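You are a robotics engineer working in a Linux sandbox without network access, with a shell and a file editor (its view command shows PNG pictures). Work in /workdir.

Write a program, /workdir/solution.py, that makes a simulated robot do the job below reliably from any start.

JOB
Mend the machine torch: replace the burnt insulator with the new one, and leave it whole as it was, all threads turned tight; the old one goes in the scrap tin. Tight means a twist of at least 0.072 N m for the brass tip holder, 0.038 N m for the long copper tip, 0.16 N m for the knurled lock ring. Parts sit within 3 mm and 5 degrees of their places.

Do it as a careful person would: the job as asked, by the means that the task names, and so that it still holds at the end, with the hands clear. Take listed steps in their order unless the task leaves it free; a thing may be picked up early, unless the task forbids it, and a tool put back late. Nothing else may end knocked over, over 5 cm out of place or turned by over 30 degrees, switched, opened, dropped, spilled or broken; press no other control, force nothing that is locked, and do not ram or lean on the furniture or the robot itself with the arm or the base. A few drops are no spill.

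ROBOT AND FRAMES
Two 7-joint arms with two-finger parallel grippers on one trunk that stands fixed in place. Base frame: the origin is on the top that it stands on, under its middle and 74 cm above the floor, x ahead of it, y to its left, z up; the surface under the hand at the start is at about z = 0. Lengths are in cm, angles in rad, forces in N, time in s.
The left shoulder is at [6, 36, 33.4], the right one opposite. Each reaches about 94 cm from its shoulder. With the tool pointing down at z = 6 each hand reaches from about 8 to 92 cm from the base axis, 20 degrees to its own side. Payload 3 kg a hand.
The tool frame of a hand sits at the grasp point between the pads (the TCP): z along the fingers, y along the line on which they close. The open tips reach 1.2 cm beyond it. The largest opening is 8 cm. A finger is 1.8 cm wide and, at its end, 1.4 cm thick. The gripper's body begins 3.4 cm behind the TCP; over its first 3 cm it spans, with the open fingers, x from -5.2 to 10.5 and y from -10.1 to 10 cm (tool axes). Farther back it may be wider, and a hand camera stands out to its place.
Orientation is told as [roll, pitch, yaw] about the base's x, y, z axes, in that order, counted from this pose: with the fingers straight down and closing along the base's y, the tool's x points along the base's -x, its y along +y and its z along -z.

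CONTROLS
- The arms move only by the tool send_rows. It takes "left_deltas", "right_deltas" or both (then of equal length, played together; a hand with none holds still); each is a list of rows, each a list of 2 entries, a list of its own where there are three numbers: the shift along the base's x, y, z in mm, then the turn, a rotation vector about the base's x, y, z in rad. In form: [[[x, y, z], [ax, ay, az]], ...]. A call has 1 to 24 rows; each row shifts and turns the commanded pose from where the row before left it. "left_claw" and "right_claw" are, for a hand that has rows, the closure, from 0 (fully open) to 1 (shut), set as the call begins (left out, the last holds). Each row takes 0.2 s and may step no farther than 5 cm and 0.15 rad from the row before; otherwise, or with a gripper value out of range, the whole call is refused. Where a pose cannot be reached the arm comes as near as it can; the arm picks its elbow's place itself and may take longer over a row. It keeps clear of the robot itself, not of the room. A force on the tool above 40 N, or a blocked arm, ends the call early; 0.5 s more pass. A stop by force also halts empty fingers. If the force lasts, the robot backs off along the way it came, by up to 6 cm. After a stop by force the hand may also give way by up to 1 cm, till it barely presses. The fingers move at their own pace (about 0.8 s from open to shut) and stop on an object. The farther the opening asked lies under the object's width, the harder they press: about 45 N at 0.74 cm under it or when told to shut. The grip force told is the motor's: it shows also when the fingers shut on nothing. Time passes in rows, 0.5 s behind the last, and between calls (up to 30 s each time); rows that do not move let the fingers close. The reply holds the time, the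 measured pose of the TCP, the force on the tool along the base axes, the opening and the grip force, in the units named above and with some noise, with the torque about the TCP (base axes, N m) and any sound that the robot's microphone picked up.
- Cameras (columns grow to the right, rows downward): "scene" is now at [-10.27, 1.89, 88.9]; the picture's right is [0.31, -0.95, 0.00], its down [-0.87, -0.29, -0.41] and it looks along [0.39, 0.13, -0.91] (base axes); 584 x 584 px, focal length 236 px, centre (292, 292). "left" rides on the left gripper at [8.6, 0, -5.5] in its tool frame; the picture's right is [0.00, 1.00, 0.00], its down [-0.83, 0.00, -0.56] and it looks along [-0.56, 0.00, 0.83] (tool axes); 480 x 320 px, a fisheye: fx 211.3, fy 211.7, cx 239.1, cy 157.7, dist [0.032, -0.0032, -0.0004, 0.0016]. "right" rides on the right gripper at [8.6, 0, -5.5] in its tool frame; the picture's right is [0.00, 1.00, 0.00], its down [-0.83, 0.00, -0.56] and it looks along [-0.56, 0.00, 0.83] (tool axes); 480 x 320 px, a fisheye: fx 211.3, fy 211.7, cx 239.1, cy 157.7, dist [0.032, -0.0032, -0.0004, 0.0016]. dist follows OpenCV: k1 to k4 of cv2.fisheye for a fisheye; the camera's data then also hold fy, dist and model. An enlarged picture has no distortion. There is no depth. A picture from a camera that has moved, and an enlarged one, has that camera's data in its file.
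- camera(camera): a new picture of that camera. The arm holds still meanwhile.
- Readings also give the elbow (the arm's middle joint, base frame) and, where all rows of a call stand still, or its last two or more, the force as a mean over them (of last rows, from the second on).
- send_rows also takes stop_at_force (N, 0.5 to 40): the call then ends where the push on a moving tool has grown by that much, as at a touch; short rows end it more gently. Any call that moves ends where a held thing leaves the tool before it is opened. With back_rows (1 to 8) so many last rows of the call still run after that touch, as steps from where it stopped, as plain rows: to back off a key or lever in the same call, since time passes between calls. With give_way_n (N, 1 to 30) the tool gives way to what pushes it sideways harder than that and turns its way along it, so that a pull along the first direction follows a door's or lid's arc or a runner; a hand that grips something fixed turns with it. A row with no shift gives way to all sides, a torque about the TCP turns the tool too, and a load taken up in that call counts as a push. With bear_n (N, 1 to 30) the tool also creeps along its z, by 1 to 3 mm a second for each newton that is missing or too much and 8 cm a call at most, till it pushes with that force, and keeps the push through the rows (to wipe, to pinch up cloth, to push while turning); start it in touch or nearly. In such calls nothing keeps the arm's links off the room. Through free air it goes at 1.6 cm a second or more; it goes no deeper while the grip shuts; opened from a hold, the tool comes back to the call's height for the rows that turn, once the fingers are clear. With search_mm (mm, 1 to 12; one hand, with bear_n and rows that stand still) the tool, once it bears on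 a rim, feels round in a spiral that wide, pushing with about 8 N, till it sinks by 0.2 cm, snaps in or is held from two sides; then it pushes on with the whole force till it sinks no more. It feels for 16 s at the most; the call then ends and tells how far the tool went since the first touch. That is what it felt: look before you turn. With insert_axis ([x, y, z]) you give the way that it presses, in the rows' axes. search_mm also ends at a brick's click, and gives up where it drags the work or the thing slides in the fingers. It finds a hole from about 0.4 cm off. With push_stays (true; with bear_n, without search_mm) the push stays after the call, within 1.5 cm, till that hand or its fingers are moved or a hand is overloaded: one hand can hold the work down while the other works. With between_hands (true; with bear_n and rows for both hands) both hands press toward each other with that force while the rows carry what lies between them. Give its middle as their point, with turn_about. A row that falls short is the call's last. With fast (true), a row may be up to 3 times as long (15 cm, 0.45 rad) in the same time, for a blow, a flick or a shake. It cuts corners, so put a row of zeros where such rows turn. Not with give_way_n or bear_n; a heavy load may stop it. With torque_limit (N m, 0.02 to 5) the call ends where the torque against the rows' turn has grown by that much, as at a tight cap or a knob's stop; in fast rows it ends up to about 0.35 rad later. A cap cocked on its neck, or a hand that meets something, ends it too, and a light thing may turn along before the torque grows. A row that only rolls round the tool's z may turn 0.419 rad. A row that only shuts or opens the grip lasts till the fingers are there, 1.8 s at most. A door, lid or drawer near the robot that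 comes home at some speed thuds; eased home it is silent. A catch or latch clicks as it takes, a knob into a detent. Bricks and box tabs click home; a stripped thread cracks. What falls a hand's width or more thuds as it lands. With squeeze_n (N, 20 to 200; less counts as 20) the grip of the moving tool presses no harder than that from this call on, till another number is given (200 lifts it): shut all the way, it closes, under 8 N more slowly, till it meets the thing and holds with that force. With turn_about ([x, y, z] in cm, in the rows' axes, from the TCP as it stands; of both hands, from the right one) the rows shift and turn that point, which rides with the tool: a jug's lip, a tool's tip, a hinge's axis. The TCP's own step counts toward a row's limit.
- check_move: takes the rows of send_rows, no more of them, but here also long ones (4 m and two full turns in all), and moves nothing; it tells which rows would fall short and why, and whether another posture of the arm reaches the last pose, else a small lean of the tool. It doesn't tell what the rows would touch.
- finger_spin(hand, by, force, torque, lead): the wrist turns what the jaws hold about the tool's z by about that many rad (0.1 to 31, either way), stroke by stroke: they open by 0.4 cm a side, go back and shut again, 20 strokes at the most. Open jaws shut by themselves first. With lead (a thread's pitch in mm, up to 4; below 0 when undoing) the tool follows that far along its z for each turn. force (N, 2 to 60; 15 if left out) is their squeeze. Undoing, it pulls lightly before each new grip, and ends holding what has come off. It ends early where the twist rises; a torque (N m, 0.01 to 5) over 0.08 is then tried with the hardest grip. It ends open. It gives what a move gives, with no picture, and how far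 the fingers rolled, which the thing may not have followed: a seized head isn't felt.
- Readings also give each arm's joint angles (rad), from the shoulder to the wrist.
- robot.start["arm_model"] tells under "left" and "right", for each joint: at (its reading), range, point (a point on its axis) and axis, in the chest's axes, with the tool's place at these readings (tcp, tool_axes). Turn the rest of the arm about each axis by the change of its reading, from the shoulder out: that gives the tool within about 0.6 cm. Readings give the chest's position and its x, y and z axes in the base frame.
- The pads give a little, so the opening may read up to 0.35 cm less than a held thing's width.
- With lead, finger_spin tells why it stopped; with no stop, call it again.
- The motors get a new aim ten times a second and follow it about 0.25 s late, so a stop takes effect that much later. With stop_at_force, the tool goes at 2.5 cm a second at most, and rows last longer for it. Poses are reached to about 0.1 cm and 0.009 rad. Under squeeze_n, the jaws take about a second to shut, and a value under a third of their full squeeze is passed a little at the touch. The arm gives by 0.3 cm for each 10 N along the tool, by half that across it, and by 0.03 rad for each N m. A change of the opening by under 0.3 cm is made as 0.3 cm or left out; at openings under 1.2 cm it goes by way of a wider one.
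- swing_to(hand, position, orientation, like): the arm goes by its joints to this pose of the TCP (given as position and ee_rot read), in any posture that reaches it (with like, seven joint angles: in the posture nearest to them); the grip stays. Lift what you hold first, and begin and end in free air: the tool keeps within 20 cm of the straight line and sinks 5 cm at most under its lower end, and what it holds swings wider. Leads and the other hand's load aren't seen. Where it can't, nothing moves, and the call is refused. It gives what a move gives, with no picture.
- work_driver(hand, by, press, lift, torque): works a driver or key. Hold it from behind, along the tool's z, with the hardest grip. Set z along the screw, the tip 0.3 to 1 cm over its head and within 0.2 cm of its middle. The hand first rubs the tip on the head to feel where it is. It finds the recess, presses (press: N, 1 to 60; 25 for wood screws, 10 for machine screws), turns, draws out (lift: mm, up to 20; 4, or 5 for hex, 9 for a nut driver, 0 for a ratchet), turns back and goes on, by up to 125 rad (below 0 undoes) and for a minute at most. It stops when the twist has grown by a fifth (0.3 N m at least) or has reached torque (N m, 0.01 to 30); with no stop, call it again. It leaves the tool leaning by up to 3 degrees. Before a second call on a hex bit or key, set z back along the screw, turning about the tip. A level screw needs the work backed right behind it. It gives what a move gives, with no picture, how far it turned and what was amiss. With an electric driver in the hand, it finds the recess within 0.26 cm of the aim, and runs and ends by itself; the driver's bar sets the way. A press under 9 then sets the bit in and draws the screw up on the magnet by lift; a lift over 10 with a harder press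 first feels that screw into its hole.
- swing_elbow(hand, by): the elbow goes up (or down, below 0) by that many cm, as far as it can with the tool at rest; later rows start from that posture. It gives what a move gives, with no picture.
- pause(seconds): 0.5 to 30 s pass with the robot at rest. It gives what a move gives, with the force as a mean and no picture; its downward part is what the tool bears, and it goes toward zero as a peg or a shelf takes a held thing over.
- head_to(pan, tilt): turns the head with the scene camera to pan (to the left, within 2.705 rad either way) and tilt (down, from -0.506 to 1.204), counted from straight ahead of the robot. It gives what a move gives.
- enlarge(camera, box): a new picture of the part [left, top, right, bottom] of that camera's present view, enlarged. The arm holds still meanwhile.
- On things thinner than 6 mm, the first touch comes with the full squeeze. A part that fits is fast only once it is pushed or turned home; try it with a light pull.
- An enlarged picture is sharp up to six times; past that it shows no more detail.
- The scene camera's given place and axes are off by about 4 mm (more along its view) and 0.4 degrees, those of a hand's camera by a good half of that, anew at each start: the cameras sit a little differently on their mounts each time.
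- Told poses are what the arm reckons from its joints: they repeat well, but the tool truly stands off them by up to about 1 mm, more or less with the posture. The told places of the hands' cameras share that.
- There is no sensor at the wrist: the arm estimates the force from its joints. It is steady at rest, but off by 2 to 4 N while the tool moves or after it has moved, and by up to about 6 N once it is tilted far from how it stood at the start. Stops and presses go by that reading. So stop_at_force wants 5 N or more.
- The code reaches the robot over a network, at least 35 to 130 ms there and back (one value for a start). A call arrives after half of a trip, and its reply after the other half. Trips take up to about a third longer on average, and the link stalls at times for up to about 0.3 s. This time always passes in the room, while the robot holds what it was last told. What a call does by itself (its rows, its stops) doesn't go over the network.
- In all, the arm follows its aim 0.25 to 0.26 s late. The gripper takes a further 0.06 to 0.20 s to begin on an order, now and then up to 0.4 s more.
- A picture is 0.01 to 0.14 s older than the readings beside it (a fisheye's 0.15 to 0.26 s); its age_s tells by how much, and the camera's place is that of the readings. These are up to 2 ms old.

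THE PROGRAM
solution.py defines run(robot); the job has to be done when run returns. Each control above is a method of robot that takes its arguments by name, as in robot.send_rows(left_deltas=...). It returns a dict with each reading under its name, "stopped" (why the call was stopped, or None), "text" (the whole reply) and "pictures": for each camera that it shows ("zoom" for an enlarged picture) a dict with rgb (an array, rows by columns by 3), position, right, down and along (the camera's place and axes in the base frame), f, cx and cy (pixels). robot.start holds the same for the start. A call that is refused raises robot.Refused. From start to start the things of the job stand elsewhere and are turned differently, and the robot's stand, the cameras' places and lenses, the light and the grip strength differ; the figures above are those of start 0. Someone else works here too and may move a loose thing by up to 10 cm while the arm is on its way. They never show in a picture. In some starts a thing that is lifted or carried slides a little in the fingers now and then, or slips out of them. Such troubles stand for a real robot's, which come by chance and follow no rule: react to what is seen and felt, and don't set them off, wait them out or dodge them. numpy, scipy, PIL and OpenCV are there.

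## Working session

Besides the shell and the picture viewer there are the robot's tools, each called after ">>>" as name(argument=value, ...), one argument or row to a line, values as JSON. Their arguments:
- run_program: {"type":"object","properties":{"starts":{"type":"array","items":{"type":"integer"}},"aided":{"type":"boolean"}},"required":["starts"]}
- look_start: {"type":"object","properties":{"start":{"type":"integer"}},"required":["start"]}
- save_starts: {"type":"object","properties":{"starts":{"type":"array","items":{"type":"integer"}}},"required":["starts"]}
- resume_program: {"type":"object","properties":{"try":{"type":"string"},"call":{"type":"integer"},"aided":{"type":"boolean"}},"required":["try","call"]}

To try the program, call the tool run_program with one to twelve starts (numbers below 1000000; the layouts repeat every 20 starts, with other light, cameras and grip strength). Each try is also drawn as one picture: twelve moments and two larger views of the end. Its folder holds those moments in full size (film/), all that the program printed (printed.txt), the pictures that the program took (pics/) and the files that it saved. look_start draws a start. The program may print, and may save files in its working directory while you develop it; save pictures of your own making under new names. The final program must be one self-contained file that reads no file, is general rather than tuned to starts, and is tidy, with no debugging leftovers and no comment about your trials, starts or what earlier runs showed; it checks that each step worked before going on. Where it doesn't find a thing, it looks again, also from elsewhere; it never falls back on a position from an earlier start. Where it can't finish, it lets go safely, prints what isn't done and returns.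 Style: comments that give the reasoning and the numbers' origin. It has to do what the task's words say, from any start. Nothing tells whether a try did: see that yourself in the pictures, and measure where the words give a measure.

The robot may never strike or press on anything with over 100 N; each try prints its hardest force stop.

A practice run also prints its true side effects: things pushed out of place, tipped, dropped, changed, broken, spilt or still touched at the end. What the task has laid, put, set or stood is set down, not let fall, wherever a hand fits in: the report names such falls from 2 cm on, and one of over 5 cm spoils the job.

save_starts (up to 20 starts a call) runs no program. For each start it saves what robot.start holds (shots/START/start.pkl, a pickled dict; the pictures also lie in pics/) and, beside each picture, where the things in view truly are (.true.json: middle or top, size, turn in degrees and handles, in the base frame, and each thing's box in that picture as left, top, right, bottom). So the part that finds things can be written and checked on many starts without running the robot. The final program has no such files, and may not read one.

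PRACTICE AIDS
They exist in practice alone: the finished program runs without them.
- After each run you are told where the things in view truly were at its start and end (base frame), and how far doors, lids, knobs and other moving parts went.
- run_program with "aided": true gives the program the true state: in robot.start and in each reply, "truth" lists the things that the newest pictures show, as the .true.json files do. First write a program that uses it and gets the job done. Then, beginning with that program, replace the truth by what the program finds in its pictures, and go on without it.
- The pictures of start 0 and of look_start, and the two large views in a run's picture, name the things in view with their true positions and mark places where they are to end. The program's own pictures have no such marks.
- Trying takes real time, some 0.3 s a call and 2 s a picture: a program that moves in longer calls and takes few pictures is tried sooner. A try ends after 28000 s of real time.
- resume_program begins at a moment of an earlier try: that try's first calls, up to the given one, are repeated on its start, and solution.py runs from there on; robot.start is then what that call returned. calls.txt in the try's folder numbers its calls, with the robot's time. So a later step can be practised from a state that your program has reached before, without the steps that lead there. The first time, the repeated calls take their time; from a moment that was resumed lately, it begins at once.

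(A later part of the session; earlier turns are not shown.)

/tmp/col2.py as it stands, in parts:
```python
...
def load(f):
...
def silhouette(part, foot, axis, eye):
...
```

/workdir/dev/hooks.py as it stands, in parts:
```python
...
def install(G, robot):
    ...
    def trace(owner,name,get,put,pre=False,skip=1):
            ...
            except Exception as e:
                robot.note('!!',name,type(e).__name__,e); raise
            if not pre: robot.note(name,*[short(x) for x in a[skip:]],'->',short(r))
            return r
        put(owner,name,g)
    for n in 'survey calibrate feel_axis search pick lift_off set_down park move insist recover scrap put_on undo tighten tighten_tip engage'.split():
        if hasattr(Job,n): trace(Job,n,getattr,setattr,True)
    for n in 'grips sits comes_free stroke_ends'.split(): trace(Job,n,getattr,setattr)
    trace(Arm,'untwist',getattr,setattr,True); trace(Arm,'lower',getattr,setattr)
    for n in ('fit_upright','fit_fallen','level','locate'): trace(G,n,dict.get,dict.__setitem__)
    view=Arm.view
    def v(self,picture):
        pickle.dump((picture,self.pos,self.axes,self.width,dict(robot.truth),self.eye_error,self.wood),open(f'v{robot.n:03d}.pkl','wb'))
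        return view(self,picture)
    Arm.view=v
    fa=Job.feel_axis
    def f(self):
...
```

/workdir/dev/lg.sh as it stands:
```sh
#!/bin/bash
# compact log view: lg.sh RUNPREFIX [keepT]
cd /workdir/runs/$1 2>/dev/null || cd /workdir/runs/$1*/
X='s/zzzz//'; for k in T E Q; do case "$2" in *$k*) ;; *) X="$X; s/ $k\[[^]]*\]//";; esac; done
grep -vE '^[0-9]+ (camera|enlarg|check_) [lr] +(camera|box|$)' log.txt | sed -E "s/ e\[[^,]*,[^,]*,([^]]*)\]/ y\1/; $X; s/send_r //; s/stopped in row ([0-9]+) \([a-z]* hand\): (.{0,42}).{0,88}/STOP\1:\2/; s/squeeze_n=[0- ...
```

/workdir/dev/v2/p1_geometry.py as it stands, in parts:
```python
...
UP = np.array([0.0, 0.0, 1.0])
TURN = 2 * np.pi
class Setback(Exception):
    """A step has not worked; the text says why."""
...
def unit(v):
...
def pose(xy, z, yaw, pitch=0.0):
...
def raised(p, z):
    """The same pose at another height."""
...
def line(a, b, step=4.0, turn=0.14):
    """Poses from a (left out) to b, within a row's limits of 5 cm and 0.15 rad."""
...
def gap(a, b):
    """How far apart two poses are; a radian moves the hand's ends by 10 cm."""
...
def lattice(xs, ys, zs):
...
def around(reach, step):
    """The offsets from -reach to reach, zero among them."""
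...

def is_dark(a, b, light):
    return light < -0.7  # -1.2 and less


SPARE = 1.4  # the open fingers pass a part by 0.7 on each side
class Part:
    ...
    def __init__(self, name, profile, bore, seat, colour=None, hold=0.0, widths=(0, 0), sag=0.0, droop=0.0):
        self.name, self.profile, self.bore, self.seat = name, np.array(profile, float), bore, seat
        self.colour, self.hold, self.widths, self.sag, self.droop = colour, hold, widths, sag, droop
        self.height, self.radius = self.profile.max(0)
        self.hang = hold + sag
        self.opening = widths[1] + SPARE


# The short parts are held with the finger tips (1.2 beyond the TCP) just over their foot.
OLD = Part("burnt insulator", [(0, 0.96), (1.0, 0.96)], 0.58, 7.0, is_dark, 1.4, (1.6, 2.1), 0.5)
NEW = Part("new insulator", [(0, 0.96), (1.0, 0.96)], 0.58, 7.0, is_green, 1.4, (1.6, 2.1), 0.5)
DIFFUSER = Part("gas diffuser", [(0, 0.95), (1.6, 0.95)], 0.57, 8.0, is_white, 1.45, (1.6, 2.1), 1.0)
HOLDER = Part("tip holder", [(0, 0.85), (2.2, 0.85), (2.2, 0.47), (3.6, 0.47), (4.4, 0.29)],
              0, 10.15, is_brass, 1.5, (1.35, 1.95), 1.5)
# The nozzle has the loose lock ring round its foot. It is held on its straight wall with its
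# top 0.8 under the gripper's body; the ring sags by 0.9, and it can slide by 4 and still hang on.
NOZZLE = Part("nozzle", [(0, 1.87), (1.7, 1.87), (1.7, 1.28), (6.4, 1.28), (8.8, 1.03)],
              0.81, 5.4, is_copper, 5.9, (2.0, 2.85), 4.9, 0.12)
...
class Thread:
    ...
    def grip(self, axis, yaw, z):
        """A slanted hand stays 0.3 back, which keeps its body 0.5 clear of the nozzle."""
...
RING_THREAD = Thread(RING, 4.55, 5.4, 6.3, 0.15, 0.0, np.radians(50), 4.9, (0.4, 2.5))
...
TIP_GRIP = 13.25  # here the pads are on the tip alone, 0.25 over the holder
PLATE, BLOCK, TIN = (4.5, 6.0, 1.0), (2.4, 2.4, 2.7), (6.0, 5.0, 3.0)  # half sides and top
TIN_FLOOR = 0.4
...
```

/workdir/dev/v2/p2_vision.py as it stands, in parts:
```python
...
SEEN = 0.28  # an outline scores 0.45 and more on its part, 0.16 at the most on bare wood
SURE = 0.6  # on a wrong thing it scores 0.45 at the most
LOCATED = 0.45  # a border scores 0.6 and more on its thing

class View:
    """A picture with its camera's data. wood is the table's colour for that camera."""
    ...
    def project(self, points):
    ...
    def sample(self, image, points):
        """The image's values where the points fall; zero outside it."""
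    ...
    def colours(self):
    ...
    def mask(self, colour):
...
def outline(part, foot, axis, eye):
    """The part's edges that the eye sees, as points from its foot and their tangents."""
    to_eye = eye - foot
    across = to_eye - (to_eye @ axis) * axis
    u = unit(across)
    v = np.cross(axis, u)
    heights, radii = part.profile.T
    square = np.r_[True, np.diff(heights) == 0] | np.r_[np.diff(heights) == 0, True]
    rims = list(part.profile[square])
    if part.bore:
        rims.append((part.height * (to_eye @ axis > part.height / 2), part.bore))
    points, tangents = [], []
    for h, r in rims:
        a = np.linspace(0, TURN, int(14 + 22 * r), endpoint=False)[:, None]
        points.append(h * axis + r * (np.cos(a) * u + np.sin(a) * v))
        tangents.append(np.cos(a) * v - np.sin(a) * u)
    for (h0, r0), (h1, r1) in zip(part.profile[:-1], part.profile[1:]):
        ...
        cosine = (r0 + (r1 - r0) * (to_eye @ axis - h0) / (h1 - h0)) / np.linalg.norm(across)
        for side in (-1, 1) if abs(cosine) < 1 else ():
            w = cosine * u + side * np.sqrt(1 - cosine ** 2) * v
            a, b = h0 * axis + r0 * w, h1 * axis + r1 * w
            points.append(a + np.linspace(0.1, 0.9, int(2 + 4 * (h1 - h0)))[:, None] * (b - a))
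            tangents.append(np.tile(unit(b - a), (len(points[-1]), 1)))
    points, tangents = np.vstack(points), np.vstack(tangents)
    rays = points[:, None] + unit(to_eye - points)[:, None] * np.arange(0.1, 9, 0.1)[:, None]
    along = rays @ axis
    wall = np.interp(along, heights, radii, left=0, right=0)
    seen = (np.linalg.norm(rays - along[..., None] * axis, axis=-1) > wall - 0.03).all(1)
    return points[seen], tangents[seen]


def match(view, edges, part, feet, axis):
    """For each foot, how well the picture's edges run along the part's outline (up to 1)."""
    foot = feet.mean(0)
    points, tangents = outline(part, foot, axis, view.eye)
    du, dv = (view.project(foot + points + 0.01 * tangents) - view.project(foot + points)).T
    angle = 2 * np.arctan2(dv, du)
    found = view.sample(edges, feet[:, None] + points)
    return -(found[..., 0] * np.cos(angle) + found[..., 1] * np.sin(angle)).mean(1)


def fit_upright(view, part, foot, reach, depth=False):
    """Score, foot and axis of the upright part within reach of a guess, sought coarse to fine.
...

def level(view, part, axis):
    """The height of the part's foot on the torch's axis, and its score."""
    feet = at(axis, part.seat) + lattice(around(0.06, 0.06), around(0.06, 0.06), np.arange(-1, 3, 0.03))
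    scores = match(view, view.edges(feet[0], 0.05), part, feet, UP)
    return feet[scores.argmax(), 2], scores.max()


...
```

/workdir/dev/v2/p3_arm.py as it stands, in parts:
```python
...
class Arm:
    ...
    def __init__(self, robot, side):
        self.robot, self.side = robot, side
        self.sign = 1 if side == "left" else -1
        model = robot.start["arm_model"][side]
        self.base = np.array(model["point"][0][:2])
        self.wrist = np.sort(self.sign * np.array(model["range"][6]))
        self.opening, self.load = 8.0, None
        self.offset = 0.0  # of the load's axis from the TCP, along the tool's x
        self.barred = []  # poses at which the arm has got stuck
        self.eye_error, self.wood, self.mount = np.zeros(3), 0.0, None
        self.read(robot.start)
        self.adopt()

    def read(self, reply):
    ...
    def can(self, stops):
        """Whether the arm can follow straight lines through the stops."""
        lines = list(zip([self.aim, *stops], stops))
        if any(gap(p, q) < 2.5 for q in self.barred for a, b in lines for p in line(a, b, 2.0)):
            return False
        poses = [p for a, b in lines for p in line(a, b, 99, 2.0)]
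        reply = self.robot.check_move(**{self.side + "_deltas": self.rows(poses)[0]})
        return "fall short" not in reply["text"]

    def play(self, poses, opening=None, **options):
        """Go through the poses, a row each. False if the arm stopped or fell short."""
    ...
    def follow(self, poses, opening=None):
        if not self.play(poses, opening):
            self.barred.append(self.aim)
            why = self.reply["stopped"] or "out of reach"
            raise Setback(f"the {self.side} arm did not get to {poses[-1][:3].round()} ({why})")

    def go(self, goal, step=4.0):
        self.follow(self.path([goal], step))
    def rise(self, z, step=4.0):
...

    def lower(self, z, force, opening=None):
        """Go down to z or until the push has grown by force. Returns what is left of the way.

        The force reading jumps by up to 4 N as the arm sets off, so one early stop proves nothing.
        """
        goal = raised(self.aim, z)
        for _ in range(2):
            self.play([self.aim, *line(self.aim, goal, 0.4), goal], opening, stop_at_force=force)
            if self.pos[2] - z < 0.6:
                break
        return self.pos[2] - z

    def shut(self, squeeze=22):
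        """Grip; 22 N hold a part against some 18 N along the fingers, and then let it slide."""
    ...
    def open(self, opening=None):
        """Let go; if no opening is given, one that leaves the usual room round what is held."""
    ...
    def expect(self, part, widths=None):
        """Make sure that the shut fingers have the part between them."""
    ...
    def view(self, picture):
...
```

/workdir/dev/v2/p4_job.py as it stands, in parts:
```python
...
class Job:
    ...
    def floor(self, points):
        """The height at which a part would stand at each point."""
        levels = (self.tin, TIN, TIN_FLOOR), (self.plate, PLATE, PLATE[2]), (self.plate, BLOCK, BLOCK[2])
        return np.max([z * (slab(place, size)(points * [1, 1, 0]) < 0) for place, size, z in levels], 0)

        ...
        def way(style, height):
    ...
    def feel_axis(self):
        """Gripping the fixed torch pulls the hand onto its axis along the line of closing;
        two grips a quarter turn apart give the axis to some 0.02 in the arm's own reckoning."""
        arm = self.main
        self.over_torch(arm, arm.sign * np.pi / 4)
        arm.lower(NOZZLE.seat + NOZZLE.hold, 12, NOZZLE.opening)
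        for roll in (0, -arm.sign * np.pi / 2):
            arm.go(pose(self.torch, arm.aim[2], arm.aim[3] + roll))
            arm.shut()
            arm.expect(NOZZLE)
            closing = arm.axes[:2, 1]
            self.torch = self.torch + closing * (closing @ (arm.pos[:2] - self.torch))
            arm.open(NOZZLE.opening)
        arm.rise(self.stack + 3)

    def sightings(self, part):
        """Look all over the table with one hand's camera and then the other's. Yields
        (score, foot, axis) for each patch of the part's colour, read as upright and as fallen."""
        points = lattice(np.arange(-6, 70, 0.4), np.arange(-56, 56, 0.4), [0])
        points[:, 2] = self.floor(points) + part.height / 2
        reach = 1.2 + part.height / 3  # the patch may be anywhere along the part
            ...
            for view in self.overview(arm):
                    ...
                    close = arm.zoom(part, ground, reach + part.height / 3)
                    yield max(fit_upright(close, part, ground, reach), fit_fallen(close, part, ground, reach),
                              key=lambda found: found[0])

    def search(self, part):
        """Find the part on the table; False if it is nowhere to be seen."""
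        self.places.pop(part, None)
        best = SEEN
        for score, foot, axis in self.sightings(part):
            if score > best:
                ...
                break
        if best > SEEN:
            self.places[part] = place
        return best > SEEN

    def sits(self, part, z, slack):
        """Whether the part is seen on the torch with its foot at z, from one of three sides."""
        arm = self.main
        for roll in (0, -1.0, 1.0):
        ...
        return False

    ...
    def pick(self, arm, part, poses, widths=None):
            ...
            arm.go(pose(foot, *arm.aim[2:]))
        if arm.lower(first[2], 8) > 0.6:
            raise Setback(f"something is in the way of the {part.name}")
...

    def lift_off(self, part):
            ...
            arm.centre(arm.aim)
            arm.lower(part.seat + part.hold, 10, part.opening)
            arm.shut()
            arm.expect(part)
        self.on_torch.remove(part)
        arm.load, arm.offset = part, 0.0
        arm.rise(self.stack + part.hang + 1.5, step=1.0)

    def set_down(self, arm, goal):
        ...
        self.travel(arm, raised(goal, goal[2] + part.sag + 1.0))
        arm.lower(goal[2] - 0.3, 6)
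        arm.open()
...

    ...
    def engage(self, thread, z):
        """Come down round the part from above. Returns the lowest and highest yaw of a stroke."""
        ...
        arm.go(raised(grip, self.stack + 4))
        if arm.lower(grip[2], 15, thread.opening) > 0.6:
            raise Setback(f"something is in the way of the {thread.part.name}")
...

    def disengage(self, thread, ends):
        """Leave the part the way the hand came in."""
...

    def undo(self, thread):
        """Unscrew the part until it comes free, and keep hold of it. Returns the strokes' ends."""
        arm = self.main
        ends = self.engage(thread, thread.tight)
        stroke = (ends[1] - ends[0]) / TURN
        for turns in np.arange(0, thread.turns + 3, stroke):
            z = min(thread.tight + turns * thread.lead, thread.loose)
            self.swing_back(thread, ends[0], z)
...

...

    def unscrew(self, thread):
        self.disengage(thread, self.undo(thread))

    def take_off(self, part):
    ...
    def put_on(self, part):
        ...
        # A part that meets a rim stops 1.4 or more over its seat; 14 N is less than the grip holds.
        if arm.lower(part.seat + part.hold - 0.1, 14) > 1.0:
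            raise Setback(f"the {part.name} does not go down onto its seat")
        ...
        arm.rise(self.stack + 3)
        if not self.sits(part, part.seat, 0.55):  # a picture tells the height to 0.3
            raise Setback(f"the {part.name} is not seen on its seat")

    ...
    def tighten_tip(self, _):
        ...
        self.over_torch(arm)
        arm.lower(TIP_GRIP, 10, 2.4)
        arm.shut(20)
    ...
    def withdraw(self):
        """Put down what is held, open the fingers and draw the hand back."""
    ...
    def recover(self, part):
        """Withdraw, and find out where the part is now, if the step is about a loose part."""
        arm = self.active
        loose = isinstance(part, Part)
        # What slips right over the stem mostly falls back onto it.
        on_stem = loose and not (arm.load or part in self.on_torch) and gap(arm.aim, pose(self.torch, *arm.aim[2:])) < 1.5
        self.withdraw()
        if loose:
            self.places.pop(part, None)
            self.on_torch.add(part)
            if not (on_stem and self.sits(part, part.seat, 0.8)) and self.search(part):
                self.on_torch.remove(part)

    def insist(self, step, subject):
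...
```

```bash
cd /workdir && cat > /tmp/col3.py <<'E'
exec(open('/tmp/col2.py').read().split("if __name__")[0])
r=lambda a:[round(float(x),2) for x in a]
R='/workdir/runs/027_start74/'
for f in sorted(glob.glob(R+'v*.pkl')):
    n=int(f[-7:-4])
    if not 400<=n<=720: continue
    v,t,pos=load(f)
    if v.lens is not None or pos[2]<20: continue
    c=np.array(t['dif']['centre']); uv=v.project(c)
    if not ((uv>30).all() and (uv<np.array(v.rgb.shape[1::-1])-30).all()): continue
    s,foot,_=fit_upright(v,DIFFUSER,c-UP*0.8,0.6)
    if s<0.5: continue
    i,o=silhouette(DIFFUSER,foot,UP,v.eye); m=v.mask(is_white); C=v.sample(v.colours(),foot+i)
    print(n,round(float(s),2),r(np.median(C,0)),r(np.percentile(C[:,2],[10,90])),r([v.sample(m,foot+i).mean(),v.sample(m,foot+o).mean()]),'plate',r(np.median(v.sample(v.colours(),np.array([[32+dx,-7+dy,1] for dx,dy in((-3.5,0),(-3.5,1),(0,4.5),(0,-4.5),(-3.5,-1))],float)),0)))
# burnt one on the stem, seen from high up
for n in (400,401,406,407,425,426,461,468,492):
    v,t,pos=load(R+f'v{n}.pkl'); s,foot,_=fit_upright(v,OLD,np.array([32,-7,7.]),0.4)
    i,o=silhouette(OLD,foot,UP,v.eye); C=v.sample(v.colours(),foot+i); print('old',n,round(float(s),2),r(np.median(C,0)),r(np.percentile(C[:,2],[10,90])))
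E
python /tmp/col3.py
```

```text
406 0.85 [-0.09, 0.17, -0.14] [-1.12, 0.28] [0.57, 0.07] plate [-0.16, 0.49, -1.08]
407 0.85 [-0.09, 0.17, -0.11] [-1.11, 0.3] [0.58, 0.08] plate [-0.16, 0.49, -1.06]
408 0.85 [-0.09, 0.17, -0.19] [-1.22, 0.24] [0.56, 0.06] plate [-0.15, 0.49, -1.11]
431 0.66 [-0.07, 0.14, -0.39] [-0.73, 0.46] [0.42, 0.07] plate [-0.18, 0.56, -1.07]
432 0.65 [-0.07, 0.14, -0.33] [-0.73, 0.47] [0.43, 0.07] plate [-0.18, 0.57, -1.06]
433 0.67 [-0.07, 0.14, -0.51] [-0.83, 0.37] [0.39, 0.06] plate [-0.17, 0.58, -1.22]
441 0.91 [-0.08, 0.17, 0.07] [-0.87, 0.48] [0.65, 0.08] plate [-0.13, 0.41, -0.77]
442 0.91 [-0.08, 0.17, 0.06] [-0.91, 0.48] [0.65, 0.09] plate [-0.14, 0.42, -0.77]
468 0.85 [-0.09, 0.17, -0.09] [-1.07, 0.32] [0.58, 0.08] plate [-0.16, 0.47, -1.0]
477 0.87 [-0.09, 0.18, 0.37] [-0.82, 0.43] [0.78, 0.01] plate [-0.12, 0.37, -0.64]
492 0.68 [-0.07, 0.14, -0.35] [-0.82, 0.38] [0.43, 0.07] plate [-0.18, 0.56, -1.09]
502 0.9 [-0.08, 0.17, 0.12] [-0.79, 0.55] [0.67, 0.09] plate [-0.13, 0.39, -0.62]
632 0.85 [-0.09, 0.17, -0.07] [-1.05, 0.35] [0.57, 0.08] plate [-0.17, 0.51, -1.1]
633 0.85 [-0.08, 0.17, -0.18] [-1.13, 0.27] [0.56, 0.06] plate [-0.18, 0.53, -1.18]
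634 0.85 [-0.09, 0.17, -0.09] [-0.97, 0.36] [0.6, 0.12] plate [-0.17, 0.52, -1.05]
641 0.92 [-0.09, 0.18, 0.31] [-0.87, 0.39] [0.8, 0.0] plate [-0.13, 0.38, -0.71]
657 0.65 [-0.07, 0.15, -0.33] [-0.75, 0.45] [0.42, 0.07] plate [-0.18, 0.56, -1.03]
658 0.66 [-0.07, 0.15, -0.3] [-0.75, 0.47] [0.42, 0.07] plate [-0.19, 0.56, -0.99]
659 0.65 [-0.07, 0.14, -0.35] [-0.8, 0.44] [0.4, 0.07] plate [-0.17, 0.57, -1.02]
667 0.91 [-0.08, 0.17, 0.04] [-0.86, 0.46] [0.64, 0.08] plate [-0.14, 0.41, -0.88]
668 0.9 [-0.08, 0.17, 0.01] [-0.86, 0.46] [0.64, 0.09] plate [-0.13, 0.41, -0.88]
684 0.64 [-0.07, 0.14, -0.32] [-0.79, 0.42] [0.42, 0.07] plate [-0.18, 0.58, -1.07]
685 0.67 [-0.07, 0.14, -0.36] [-0.79, 0.45] [0.41, 0.07] plate [-0.17, 0.57, -1.05]
686 0.67 [-0.07, 0.14, -0.36] [-0.81, 0.42] [0.41, 0.07] plate [-0.2, 0.56, -1.09]
701 0.66 [-0.07, 0.14, -0.34] [-0.78, 0.42] [0.41, 0.07] plate [-0.19, 0.57, -1.11]
702 0.65 [-0.07, 0.15, -0.28] [-0.76, 0.47] [0.42, 0.07] plate [-0.18, 0.57, -1.04]
703 0.66 [-0.07, 0.14, -0.44] [-0.88, 0.35] [0.37, 0.07] plate [-0.18, 0.59, -1.19]
710 0.91 [-0.08, 0.17, 0.08] [-0.81, 0.53] [0.67, 0.09] plate [-0.13, 0.41, -0.64]
old 400 0.66 [0.11, -0.05, -1.26] [-1.64, -0.45]
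old 401 0.65 [0.1, -0.04, -1.32] [-1.72, -0.56]
old 406 0.7 [0.09, 0.02, -1.33] [-2.1, -0.79]
old 407 0.68 [0.1, -0.0, -1.3] [-2.09, -0.84]
old 425 0.63 [0.09, -0.0, -1.12] [-1.43, -0.38]
old 426 0.64 [0.09, -0.0, -1.18] [-1.49, -0.43]
old 461 0.66 [0.11, -0.05, -1.33] [-1.74, -0.55]
old 468 0.68 [0.1, -0.01, -1.31] [-2.08, -0.79]
old 492 0.67 [0.11, -0.06, -1.15] [-1.62, -0.59]
```

```bash
cd /workdir && python - <<'E'
import re
p='dev/p1_geometry.py'; s=open(p).read()
s=s.replace('''def is_dark(a, b, light):
    return light < -0.7  # -1.2 and less
''','''def is_burnt(a, b, light):
    return (a > -0.02) & (a < 0.25) & (b < 0.2) & (light < -0.7)  # (0.1, 0.05, -1.2 and less)
''').replace('is_dark, 1.4','is_burnt, 1.4')
s=s.replace('''        self.opening = widths[1] + SPARE

''','''        self.opening = widths[1] + SPARE

    def fills(self, points, axis):
        """Which of the points, counted from the foot, lie in the part's material."""
        along = points @ axis
        across = np.linalg.norm(points - along[..., None] * axis, axis=-1)
        wall = np.interp(along, *self.profile.T, left=0, right=0)
        return (across >= self.bore) & (across < wall - 0.03)

''',1)
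open(p,'w').write(s)
p='dev/p2_vision.py'; s=open(p).read()
s=s.replace('''    heights, radii = part.profile.T
    square = np.r_[True, np.diff(heights) == 0] | np.r_[np.diff(heights) == 0, True]
''','''    flat = np.diff(part.profile[:, 0]) == 0
    square = np.r_[True, flat] | np.r_[flat, True]
''')
s=s.replace('''    along = rays @ axis
    wall = np.interp(along, heights, radii, left=0, right=0)
    seen = (np.linalg.norm(rays - along[..., None] * axis, axis=-1) > wall - 0.03).all(1)
    return points[seen], tangents[seen]
''','''    seen = ~part.fills(rays, axis).any(1)
    return points[seen], tangents[seen]


def silhouette(part, foot, axis, eye):
    """Some 40 points, from the part's foot, that the eye sees it on, and as many just beside it."""
    middle = axis * part.height / 2
    sight, u, v = np.linalg.svd([eye - foot - middle])[2]
    steps = around(np.hypot(part.height / 2, part.radius) + 0.6, 0.2)[:, None]
    plane = middle + steps[:, None] * u + steps * v
    covered = part.fills(plane[:, :, None] + steps * sight, axis).any(-1)
    near, far = (cv2.dilate(covered.astype(np.uint8), np.ones((n, n))) for n in (3, 5))
    return [points[::len(points) // 40 + 1] for points in (plane[covered], plane[far > near])]
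''')
a=s.index('def match('); b=s.index('def level(')
s=s[:a]+'''def match(view, edges, part, feet, axis, mask=None):
    """For each foot, how well the picture's edges run along the part's outline (up to 1).

    Corners and bolts have such edges too. So where the part might be anywhere, a mask of its
    colour is given, which has to fill half of the silhouette more than of the ground beside it.
    """
    foot = feet.mean(0)
    points, tangents = outline(part, foot, axis, view.eye)
    du, dv = (view.project(foot + points + 0.01 * tangents) - view.project(foot + points)).T
    angle = 2 * np.arctan2(dv, du)
    found = view.sample(edges, feet[:, None] + points)
    scores = -(found[..., 0] * np.cos(angle) + found[..., 1] * np.sin(angle)).mean(1)
    if mask is None:
        return scores
    on, beside = (view.sample(mask, feet[:, None] + p).mean(1) for p in silhouette(part, foot, axis, view.eye))
    return scores * np.clip((on - beside) / 0.5, 0, 1)


def fit_upright(view, part, foot, reach, mask=None, depth=False):
    """Score, foot and axis of the upright part within reach of a guess, sought coarse to fine.

    With depth the height is sought too; only the long torch tells that in one picture.
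    """
    for reach, step in ((reach, 0.12 if depth else 0.08), (0.25, 0.04), (0.06, 0.015)):
        feet = foot + lattice(around(reach, step), around(reach, step), around(min(reach, 1) * depth, step))
        scores = match(view, view.edges(foot, step), part, feet, UP, mask)
        foot = feet[scores.argmax()]
    return scores.max(), foot, UP


def fit_fallen(view, part, ground, reach, mask):
    """The same for a part that lies on its side within reach of a point of the ground."""
    heading, middle = 0.0, ground + (part.radius + part.droop * (part.radius - part.height / 2)) * UP
    for reach, step, turns in ((reach, reach / 12, around(3.1, 0.15)), (0.4, 0.1, around(0.2, 0.05)),
                               (0.12, 0.04, around(0.06, 0.02))):
        edges, middles = view.edges(middle, step), middle + lattice(around(reach, step), around(reach, step), [0])
        axes = [unit(np.array([np.cos(h), np.sin(h), -part.droop])) for h in heading + turns]
        scores = np.array([match(view, edges, part, middles - a * part.height / 2, a, mask) for a in axes])
        k, n = np.unravel_index(scores.argmax(), scores.shape)
        heading, middle = heading + turns[k], middles[n]
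    return scores.max(), middle - axes[k] * part.height / 2, axes[k]


'''+s[b:]
open(p,'w').write(s)
E
cat > /tmp/ev.py <<'E'
import sys,pickle,glob,re,numpy as np,time
exec(open('/workdir/dev/p1_geometry.py').read()); exec(open('/workdir/dev/p2_vision.py').read())
def load(f):
    pic,pos,axes,w,truth,ee,wood=pickle.load(open(f,'rb'))
    return View(pic,axes@ee,wood),truth,pos
PP={'gas':('dif',DIFFUSER),'burnt':('old',OLD),'tip':('hol',HOLDER),'nozzle':('noz',NOZZLE),'new':('new',NEW)}
for run in sys.argv[1:]:
    n=0; res={}; seen=set()
    for l in open(run+'/log.txt'):
        if not l.startswith('#'): n=int(l.split()[0]); continue
        m=re.match(r'# fit_fallen (\w+) (\[.*?\]) ([\d.]+)',l)
        if not m: continue
        k,P=PP[m[1]]; g=np.array(eval(m[2])); v,t,pos=load(f'{run}/v{n:03d}.pkl')
        key=(k,m[2],tuple(pos.round(-1)))
        if key in seen: continue
        seen.add(key); t0=time.time()
        mask=v.mask(P.colour); a=fit_upright(v,P,g,float(m[3]),mask); b=fit_fallen(v,P,g,float(m[3]),mask)
        c=np.array(t[k]['centre']) if k in t else np.ones(3)*99
        best=max(a,b,key=lambda x:x[0]); mid=best[1]+best[2]*(1.1 if k=='hol' else P.height/2); d=np.linalg.norm(mid-c)
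        if d<1.5: res.setdefault(k+'+',[]).append(f"{n}:{a[0]:.2f}/{b[0]:.2f} t{t[k]['tilt']} d{d:.1f}")
        else: res.setdefault(k+'-',[]).append((round(float(best[0]),2),n))
    print(run[-2:],round(time.time()-t0,1))
    for k,v in res.items(): print('   ',k,sorted(v)[::-1][:8] if k[-1]=='-' else v)
E
(python /tmp/ev.py runs/027_start74 runs/027_start62 > /tmp/e1.txt 2>&1 & python /tmp/ev.py runs/027_start66 runs/027_start69 runs/027_start78 > /tmp/e2.txt 2>&1; wait); cat /tmp/e1.txt /tmp/e2.txt
```

```text
74 0.7
    new+ ['14:0.88/0.42 t0 d0.2', '584:0.88/0.39 t0 d0.2']
    hol- [(0.23, 213)]
    dif- [(0.78, 861), (0.78, 728), (0.58, 361), (0.57, 407), (0.56, 340), (0.52, 366), (0.45, 374), (0.43, 335)]
    old- [(0.45, 493), (0.39, 469), (0.35, 501), (0.26, 467), (0.2, 476), (0.18, 500), (0.12, 475), (0.06, 488)]
    dif+ ['686:0.53/0.39 t0 d0.4']
62 0.9
    new+ ['13:0.88/0.39 t0 d0.3']
    noz+ ['206:0.85/0.52 t0 d0.2']
    hol+ ['300:0.67/0.34 t0 d0.3']
66 0.5
    new+ ['14:0.84/0.41 t0 d0.1']
    noz+ ['257:0.82/0.31 t0 d0.1']
    hol+ ['310:0.13/0.60 t90 d0.1']
    dif- [(0.61, 327), (0.43, 325), (0.41, 321), (0.4, 326), (0.4, 319), (0.39, 320)]
    old- [(0.61, 442), (0.56, 346), (0.43, 424), (0.41, 394), (0.41, 357), (0.32, 399), (0.31, 356), (0.24, 373)]
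69 0.7
    new+ ['13:0.86/0.42 t0 d0.3', '268:0.84/0.40 t0 d0.3', '298:0.89/0.41 t0 d0.3', '388:0.89/0.41 t0 d0.3', '418:0.89/0.41 t0 d0.3']
    noz+ ['154:0.84/0.45 t0 d0.1']
    dif- [(0.61, 211), (0.25, 210)]
    old- [(0.46, 225), (0.1, 224), (0.0, 237)]
78 0.5
    new+ ['13:0.89/0.39 t0 d0.0', '397:0.84/0.38 t0 d0.0']
    noz+ ['192:0.85/0.47 t0 d0.3']
    hol+ ['244:0.11/0.51 t90 d0.1', '248:0.16/0.59 t90 d0.2', '254:0.32/0.68 t90 d0.3']
    dif- [(0.6, 279), (0.4, 270), (0.39, 264), (0.37, 266), (0.36, 272), (0.33, 265), (0.28, 271)]
    old- [(0.28, 328), (0.19, 305), (0.13, 303), (0.12, 297), (0.09, 304), (0.08, 313), (0.04, 329), (0.03, 324)]
```

```bash
cd /workdir && cat > /tmp/draw.py <<'E'
import sys
exec(open('/tmp/ev.py').read().split('for run in')[0])
from PIL import Image, ImageDraw
ims=[]
for a in sys.argv[2:]:
    run,n=a.split(':'); run=glob.glob(f'/workdir/runs/{run}')[0]; n=int(n); last=0
    for l in open(run+'/log.txt'):
        if not l.startswith('#'): last=int(l.split()[0]); continue
        m=re.match(r'# fit_fallen (\w+) (\[.*?\]) ([\d.]+)',l)
        if m and last==n: break
    k,P=PP[m[1]]; g=np.array(eval(m[2])); v,t,pos=load(f'{run}/v{n:03d}.pkl'); mask=v.mask(P.colour)
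    s,foot,axis=max(fit_upright(v,P,g,float(m[3]),mask),fit_fallen(v,P,g,float(m[3]),mask),key=lambda x:x[0])
    im=v.rgb.copy(); im=(255*(im/255)**0.7).astype(np.uint8)
    for u in v.project(foot+outline(P,foot,axis,v.eye)[0]): cv2.circle(im,tuple(int(x) for x in u),2,(255,0,255),-1)
    c=v.project(foot+axis*P.height/2).astype(int); h=130; im=np.pad(im,((h,h),(h,h),(0,0)))[c[1]:c[1]+2*h,c[0]:c[0]+2*h]
    I=Image.fromarray(im); ImageDraw.Draw(I).text((3,3),f'{a} {k} {s:.2f} {"up" if axis is UP else "fallen"} {foot.round(1)}',fill=(255,255,0)); ims.append(I)
W=Image.new('RGB',(260*6,260*((len(ims)+5)//6)))
for k,i in enumerate(ims): W.paste(i,(k%6*260,k//6*260))
W.save(sys.argv[1])
E
python /tmp/draw.py /tmp/a.png '027*74:861' '027*74:361' '027*74:407' '027*74:340' '027*74:366' '027*74:374' '027*74:686' '027*66:327' '027*66:325' '027*69:211' '027*78:279' '027*78:270' '027*74:493' '027*74:469' '027*66:442' '027*66:346' '027*66:424' '027*69:225'
```

```text
(no output)
```

View /tmp/a.png

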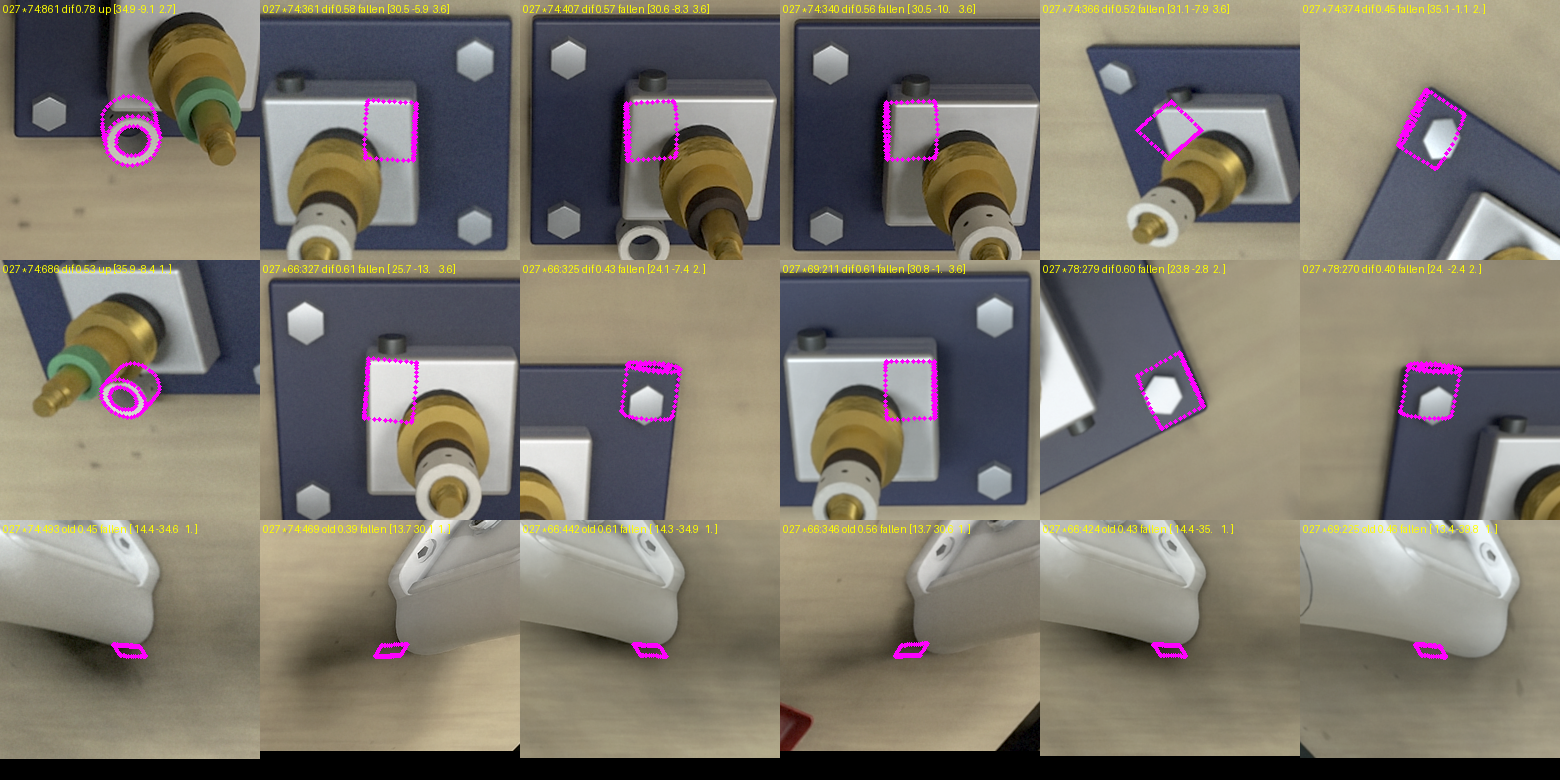

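```bash
cd /workdir && python - <<'E'
p='dev/p2_vision.py'; s=open(p).read()
a=s.index('def match('); b=s.index('def fit_upright(')
s=s[:a]+'''def match(view, edges, part, feet, axis, mask=None):
    """For each foot, how well the picture's edges run along the part's outline (up to 1).

    Where the part might be anywhere, a mask of its colour is given, and more is asked, as
    corners and shadows fit two sides of an outline: the worst side counts as much as the whole,
    and the colour has to fill half of the silhouette more than of the ground beside it.
    """
    foot = feet.mean(0)
    points, tangents = outline(part, foot, axis, view.eye)
    pixels = view.project(foot + points)
    du, dv = (view.project(foot + points + 0.01 * tangents) - pixels).T
    angle = np.arctan2(dv, du)
    found = view.sample(edges, feet[:, None] + points)
    fits = -found[..., 0] * np.cos(2 * angle) - found[..., 1] * np.sin(2 * angle)
    if mask is None:
        return fits.mean(1)
    outward = np.sign(((pixels - pixels.mean(0)) * np.c_[-dv, du]).sum(1))
    sides = np.maximum(outward * np.cos(angle - np.arange(8)[:, None] * TURN / 8), 0.01) ** 4
    worst = np.maximum((fits @ sides.T / sides.sum(1)).min(1), 0)
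    on, beside = (view.sample(mask, feet[:, None] + p).mean(1) for p in silhouette(part, foot, axis, view.eye))
    return (fits.mean(1) + worst) / 2 * np.clip((on - beside) / 0.5, 0, 1)


'''+s[b:]
open(p,'w').write(s)
E
(python /tmp/ev.py runs/027_start74 runs/027_start62 > /tmp/e1.txt 2>&1 & python /tmp/ev.py runs/027_start66 runs/027_start69 runs/027_start78 > /tmp/e2.txt 2>&1; wait); cat /tmp/e1.txt /tmp/e2.txt
```

```text
74 0.9
    new+ ['14:0.85/0.26 t0 d0.2', '584:0.84/0.26 t0 d0.2']
    hol- [(0.11, 213)]
    dif- [(0.72, 728), (0.71, 861), (0.29, 361), (0.28, 407), (0.28, 340), (0.26, 366), (0.24, 425), (0.24, 373)]
    old- [(0.22, 493), (0.2, 469), (0.19, 467), (0.17, 501), (0.14, 476), (0.09, 500), (0.06, 475), (0.03, 502)]
    dif+ ['686:0.42/0.33 t0 d0.4']
62 1.3
    new+ ['13:0.85/0.22 t0 d0.3']
    noz+ ['206:0.84/0.35 t0 d0.2']
    hol+ ['300:0.62/0.20 t0 d0.3']
66 0.6
    new+ ['14:0.78/0.31 t0 d0.1']
    noz+ ['257:0.78/0.13 t0 d0.1']
    hol+ ['310:0.08/0.48 t90 d0.1']
    dif- [(0.31, 327), (0.25, 326), (0.25, 325), (0.24, 319), (0.2, 321), (0.2, 320)]
    old- [(0.3, 442), (0.28, 346), (0.23, 357), (0.23, 356), (0.22, 424), (0.2, 394), (0.16, 399), (0.15, 373)]
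69 0.6
    new+ ['13:0.80/0.31 t0 d0.3', '268:0.79/0.29 t0 d0.3', '298:0.84/0.25 t0 d0.3', '388:0.85/0.25 t0 d0.3', '418:0.85/0.24 t0 d0.3']
    noz+ ['154:0.82/0.35 t0 d0.1']
    dif- [(0.31, 211), (0.12, 210)]
    old- [(0.23, 225), (0.05, 224), (0.0, 237)]
78 0.5
    new+ ['13:0.86/0.25 t0 d0.0', '397:0.80/0.23 t0 d0.0']
    noz+ ['192:0.84/0.33 t0 d0.3']
    hol- [(0.24, 244)]
    hol+ ['248:0.08/0.43 t90 d0.3', '254:0.16/0.62 t90 d0.3']
    dif- [(0.32, 279), (0.29, 272), (0.26, 270), (0.25, 265), (0.23, 264), (0.18, 266), (0.13, 271)]
    old- [(0.14, 328), (0.09, 305), (0.07, 303), (0.06, 297), (0.04, 313), (0.04, 304), (0.02, 329), (0.02, 323)]
```

```bash
cd /workdir && python - <<'E'
def sub(p,pairs):
    s=open(p).read()
    for a,b in pairs:
        assert s.count(a)>=1,(p,a)
        s=s.replace(a,b)
    open(p,'w').write(s)
sub('dev/p2_vision.py',[('''SURE = 0.6  # on a wrong thing it scores 0.45 at the most
''','''FOUND, SURE = 0.37, 0.6  # with the colour: 0.45 to 0.85 on the part, up to 0.3 on anything else
''')])
sub('dev/p3_arm.py',[
('''        if any(gap(p, q) < 2.5 for q in self.barred for a, b in lines for p in line(a, b, 2.0)):
''','''        barred = [q for q in self.barred if gap(q, self.aim) > 3]  # it has to get away from one
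        if any(gap(p, q) < 2.5 for q in barred for a, b in lines for p in line(a, b, 2.0)):
'''),
('''            self.barred.append(self.aim)
            why = self.reply["stopped"] or "out of reach"
''','''            why = self.reply["stopped"] or "out of reach"
            if "force" not in why:
                self.barred.append(self.aim)
'''),
("poses at which the arm has got stuck","poses at which the arm has fallen short"),
('''    def lower(self, z, force, opening=None):
        """Go down to z or until the push has grown by force. Returns what is left of the way.

        The force reading jumps by up to 4 N as the arm sets off, so one early stop proves nothing.
        """
        goal = raised(self.aim, z)
        for _ in range(2):
            self.play([self.aim, *line(self.aim, goal, 0.4), goal], opening, stop_at_force=force)
            if self.pos[2] - z < 0.6:
                break
        return self.pos[2] - z
''','''    def feel_to(self, z, force, opening=None, slack=0.6):
        """Go down or up to z, or until the push has grown by force. True if within slack of z.

        The force reading jumps by up to 4 N as the arm sets off, so one early stop proves nothing.
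        """
        goal = raised(self.aim, z)
        for _ in range(2):
            self.play([self.aim, *line(self.aim, goal, 0.4), goal], opening, stop_at_force=force)
            if abs(self.pos[2] - z) < 0.6:
                break
        return abs(self.pos[2] - z) < slack
'''),
])
sub('dev/p4_job.py',[
('''        levels = (self.tin, TIN, TIN_FLOOR), (self.plate, PLATE, PLATE[2]), (self.plate, BLOCK, BLOCK[2])
''','''        levels = (self.tin, TIN, TIN_FLOOR), (self.plate, PLATE, PLATE[2])
'''),
("arm.lower(NOZZLE.seat + NOZZLE.hold, 12, NOZZLE.opening)","arm.feel_to(NOZZLE.seat + NOZZLE.hold, 12, NOZZLE.opening)"),
('''                    yield max(fit_upright(close, part, ground, reach), fit_fallen(close, part, ground, reach),
                              key=lambda found: found[0])
''','''                    yield max((fit(close, part, ground, reach, close.mask(part.colour))
                               for fit in (fit_upright, fit_fallen)), key=lambda found: found[0])
'''),
("best = SEEN\n","best = FOUND\n"),("if best > SEEN:","if best > FOUND:"),("return best > SEEN","return best > FOUND"),
('''    def sits(self, part, z, slack):
        """Whether the part is seen on the torch with its foot at z, from one of three sides."""
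''','''    def sits(self, part, z, slack=0.55):
        """Whether the part is seen on the torch with its foot at z, from one of three sides.
        A picture tells that height to 0.3."""
'''),
("if arm.lower(first[2], 8) > 0.6:","if not arm.feel_to(first[2], 8):"),
('''            arm.lower(part.seat + part.hold, 10, part.opening)
            arm.shut()
            arm.expect(part)
        self.on_torch.remove(part)
        arm.load, arm.offset = part, 0.0
        arm.rise(self.stack + part.hang + 1.5, step=1.0)
''','''            arm.feel_to(part.seat + part.hold, 10, part.opening)
            arm.shut()
            arm.expect(part)
        grip, arm.load, arm.offset = arm.aim, part, 0.0
        self.on_torch.remove(part)
        if not arm.feel_to(self.stack + part.hang + 1.5, 10):
            arm.feel_to(grip[2], 10)
            arm.open()
            self.on_torch.add(part)
            if part is NOZZLE:  # its ring takes the thread again if it falls back onto it
                arm.rise(self.stack + 3)
                self.unscrew(RING_THREAD, RING_THREAD.turns)
            raise Setback(f"the {part.name} is stuck on the torch")
'''),
("arm.lower(goal[2] - 0.3, 6)","arm.feel_to(goal[2] - 0.3, 6)"),
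("if arm.lower(grip[2], 15, thread.opening) > 0.6:","if not arm.feel_to(grip[2], 15, thread.opening):"),
('''    def undo(self, thread):
        """Unscrew the part until it comes free, and keep hold of it. Returns the strokes' ends."""
        arm = self.main
        ends = self.engage(thread, thread.tight)
        stroke = (ends[1] - ends[0]) / TURN
        for turns in np.arange(0, thread.turns + 3, stroke):
''','''    def undo(self, thread, done=0.0):
        """Unscrew the part, of whose turns so many are done, until it comes free, and keep hold
        of it. Returns the strokes' ends."""
        arm = self.main
        ends = self.engage(thread, thread.tight + done * thread.lead)
        stroke = (ends[1] - ends[0]) / TURN
        for turns in done + np.arange(0, thread.turns + 3, stroke):
'''),
('''    def unscrew(self, thread):
        self.disengage(thread, self.undo(thread))
''','''    def unscrew(self, thread, done=0.0):
        self.disengage(thread, self.undo(thread, done))
'''),
("if arm.lower(part.seat + part.hold - 0.1, 14) > 1.0:","if not arm.feel_to(part.seat + part.hold - 0.1, 14, slack=1.0):"),
('''        if not self.sits(part, part.seat, 0.55):  # a picture tells the height to 0.3
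''','''        if not self.sits(part, part.seat):
'''),
("arm.lower(TIP_GRIP, 10, 2.4)","arm.feel_to(TIP_GRIP, 10, 2.4)"),
('''        """Withdraw, and find out where the part is now, if the step is about a loose part."""
        arm = self.active
        loose = isinstance(part, Part)
        # What slips right over the stem mostly falls back onto it.
        on_stem = loose and not (arm.load or part in self.on_torch) and gap(arm.aim, pose(self.torch, *arm.aim[2:])) < 1.5
        self.withdraw()
        if loose:
            self.places.pop(part, None)
            self.on_torch.add(part)
            if not (on_stem and self.sits(part, part.seat, 0.8)) and self.search(part):
                self.on_torch.remove(part)
''','''        """Withdraw. If the step is about a part that the hand has lost or missed, look where
        that is now. Unless it turns up on the table, the fingers will feel for it on the torch."""
        lost = isinstance(part, Part) and not self.active.load
        self.withdraw()
        if lost:
            self.places.pop(part, None)
            self.on_torch.add(part)
            if not self.sits(part, part.seat) and self.search(part):
                self.on_torch.remove(part)
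'''),
])
sub('dev/hooks.py',[("trace(Arm,'lower',getattr,setattr)","trace(Arm,'feel_to',getattr,setattr)")])
E
grep -n "lower(" dev/p*.py; grep -h -oE "stopped in row [0-9]+ \([a-z]+ hand\): .{0,70}" runs/02*/log.txt | sed -E 's/[0-9.]+/N/g; s/\((left|right) hand\)//' | sort | uniq -c | sort -rn | head; grep -h "out of reach" runs/02[67]*/log.txt | grep -v check_ | sed -E 's/^.*Q\[[^]]*\]//' | cut -c1-250 | head -5
```

```text
    133 stopped in row N : the force on the tool changed by as much as was asked; the commanded p
     29 stopped in row N : the force on the tool passed its limit at N N (the readings are from 
      5 stopped in row N : the held thing left the tool; the commanded pose is now the measured o
      4 stopped in row N : the arm was blocked (arm near the robot's body); the commanded pose is
  left hand out of reach, approached as far as the arm can: row 10 (row 10: the arm would meet the other arm; short by 0.0 cm and 0.052 rad) 
# !! engage GiveUp the left arm did not get to [ 27. -12.  19.] (out of reach)
# !! undo GiveUp the left arm did not get to [ 27. -12.  19.] (out of reach)
```

```bash
cd /workdir && for s in 60 62 78; do echo == $s; dev/lg.sh 027_start$s | sed -E 's/stops so far.*//' | awk '/SLIP nozzle/{f=1} f' | grep -v '^# \(grips\|level\)' | sed -n '12,30p' | cut -c1-190; done
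```

```text
== 60
176 l t327.4 p[35.14,4.34,20.39] y-0.834 F[0.2,0.2,0.5] w1.4 g0.1 
177 l t328.6 p[32.04,-2.02,17.5] y-0.972 F[-1.2,0.3,0.7] w1.4 g0.0 
# sits nozzle 5.40 0.80 -> True
# >> lift_off nozzle
179 check_ l every row is in reach 
180 l t333.3 p[32.03,-1.98,11.27] y-0.97 F[0.1,0.6,1.6] w4.2 g0.0 stop_at_force=10 
# lower 11.30 10 4.25 -> -0.03
181 l t334.8 p[32.03,-1.98,11.27] y-0.97 F[0.3,0.7,1.8] w2.56 g21.4 
182 l t336.0 p[31.94,-1.84,12.34] y-0.971 F[0.5,1.1,-0.8] w2.52 g20.5 
# !! lift_off Setback the left arm did not get to [32. -2. 27.] (STOP4:the force on the tool passed its limit at 
# >> recover nozzle
183 l t337.1 p[31.91,-1.81,12.39] y-0.969 F[0.2,0.0,-2.1] w2.52 g24.5 
# !! recover Setback the left arm did not get to [32. -2. 27.] (STOP3:the force on the tool passed its limit at 
# >> recover nozzle
184 l t338.1 p[31.9,-1.78,12.65] y-0.969 F[-0.1,0.3,1.9] w2.52 g24.2 
# !! recover Setback the left arm did not get to [32. -2. 27.] (STOP3:the force on the tool passed its limit at 
# >> recover nozzle
185 l t339.0 p[31.89,-1.77,12.96] y-0.969 F[0.8,0.1,-3.0] w2.52 g24.7 
# !! recover Setback the left arm did not get to [32. -2. 27.] (STOP2:the force on the tool passed its limit at 
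== 62
182 l t348.6 p[32.41,2.73,21.67] y-0.894 F[-1.8,1.0,0.0] w1.4 g0.1 
183 l t350.0 p[27.13,-7.05,17.53] y-1.115 F[-0.7,1.7,-0.9] w1.4 g0.1 
# sits nozzle 5.40 0.80 -> True
# >> lift_off nozzle
185 check_ l every row is in reach 
186 l t354.9 p[27.12,-7.06,11.32] y-1.115 F[-0.9,0.9,0.5] w4.2 g0.1 stop_at_force=10 
# lower 11.30 10 4.25 -> 0.02
187 l t356.5 p[27.11,-7.07,11.33] y-1.115 F[-0.8,0.8,0.5] w2.62 g22.8 
188 l t357.7 p[27.04,-6.99,12.31] y-1.114 F[-1.7,0.2,-1.7] w2.62 g22.4 
# !! lift_off Setback the left arm did not get to [27. -7. 27.] (STOP4:the force on the tool passed its limit at 
# >> recover nozzle
189 l t358.8 p[26.98,-6.9,12.33] y-1.114 F[-2.0,0.8,-0.5] w2.61 g22.0 
# !! recover Setback the left arm did not get to [27. -7. 27.] (STOP3:the force on the tool passed its limit at 
# >> recover nozzle
190 l t362.6 p[26.96,-6.9,26.89] y-1.114 F[0.2,0.4,-3.6] w2.61 g22.7 
# >> park l l
191 check_ l every row is in reach 
# >> set_down l [29.0,-21.0,5.9,-1.06,0.0]
192 check_ l every row is in reach 
== 78
167 l t347.4 p[28.94,5.97,19.14] y-0.932 F[-1.1,1.2,-1.4] w1.4 g0.0 
168 l t348.5 p[26.9,2.96,17.53] y-1.009 F[-1.2,1.4,1.2] w1.4 g0.1 
# sits nozzle 5.40 0.80 -> True
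# >> lift_off nozzle
170 check_ l every row is in reach 
171 l t349.9 p[26.99,3.01,17.54] y-1.009 F[-1.3,1.8,0.5] w1.4 g0.1 
172 l t350.9 p[26.98,3.01,17.54] y-1.009 F[-1.2,1.8,0.5] w1.4 g0.0 
173 l t355.5 p[26.94,2.93,11.27] y-1.009 F[-1.2,0.3,2.7] w4.2 g0.1 stop_at_force=10 
# lower 11.30 10 4.25 -> -0.03
174 l t357.2 p[26.96,3.02,11.28] y-1.009 F[0.5,-1.1,2.7] w2.52 g20.1 noz[26.9,3.0,9.8] y-94 t0
175 l t358.6 p[26.92,3.11,12.33] y-1.009 F[1.0,0.5,-1.1] w2.48 g18.7 
# !! lift_off Setback the left arm did not get to [27. 3. 27.] (STOP4:the force on the tool passed its limit at 
# >> recover nozzle
176 l t362.4 p[26.93,3.19,26.89] y-1.009 F[-1.2,2.2,-0.5] w2.52 g24.1 
# >> park l l
177 check_ l every row is in reach 
# >> set_down l [36.0,16.0,5.9,-1.37,0.0]
178 check_ l every row is in reach 
179 l t366.0 p[35.97,16.08,19.5] y-1.368 F[-2.7,1.5,0.6] w2.52 g23.7 
```

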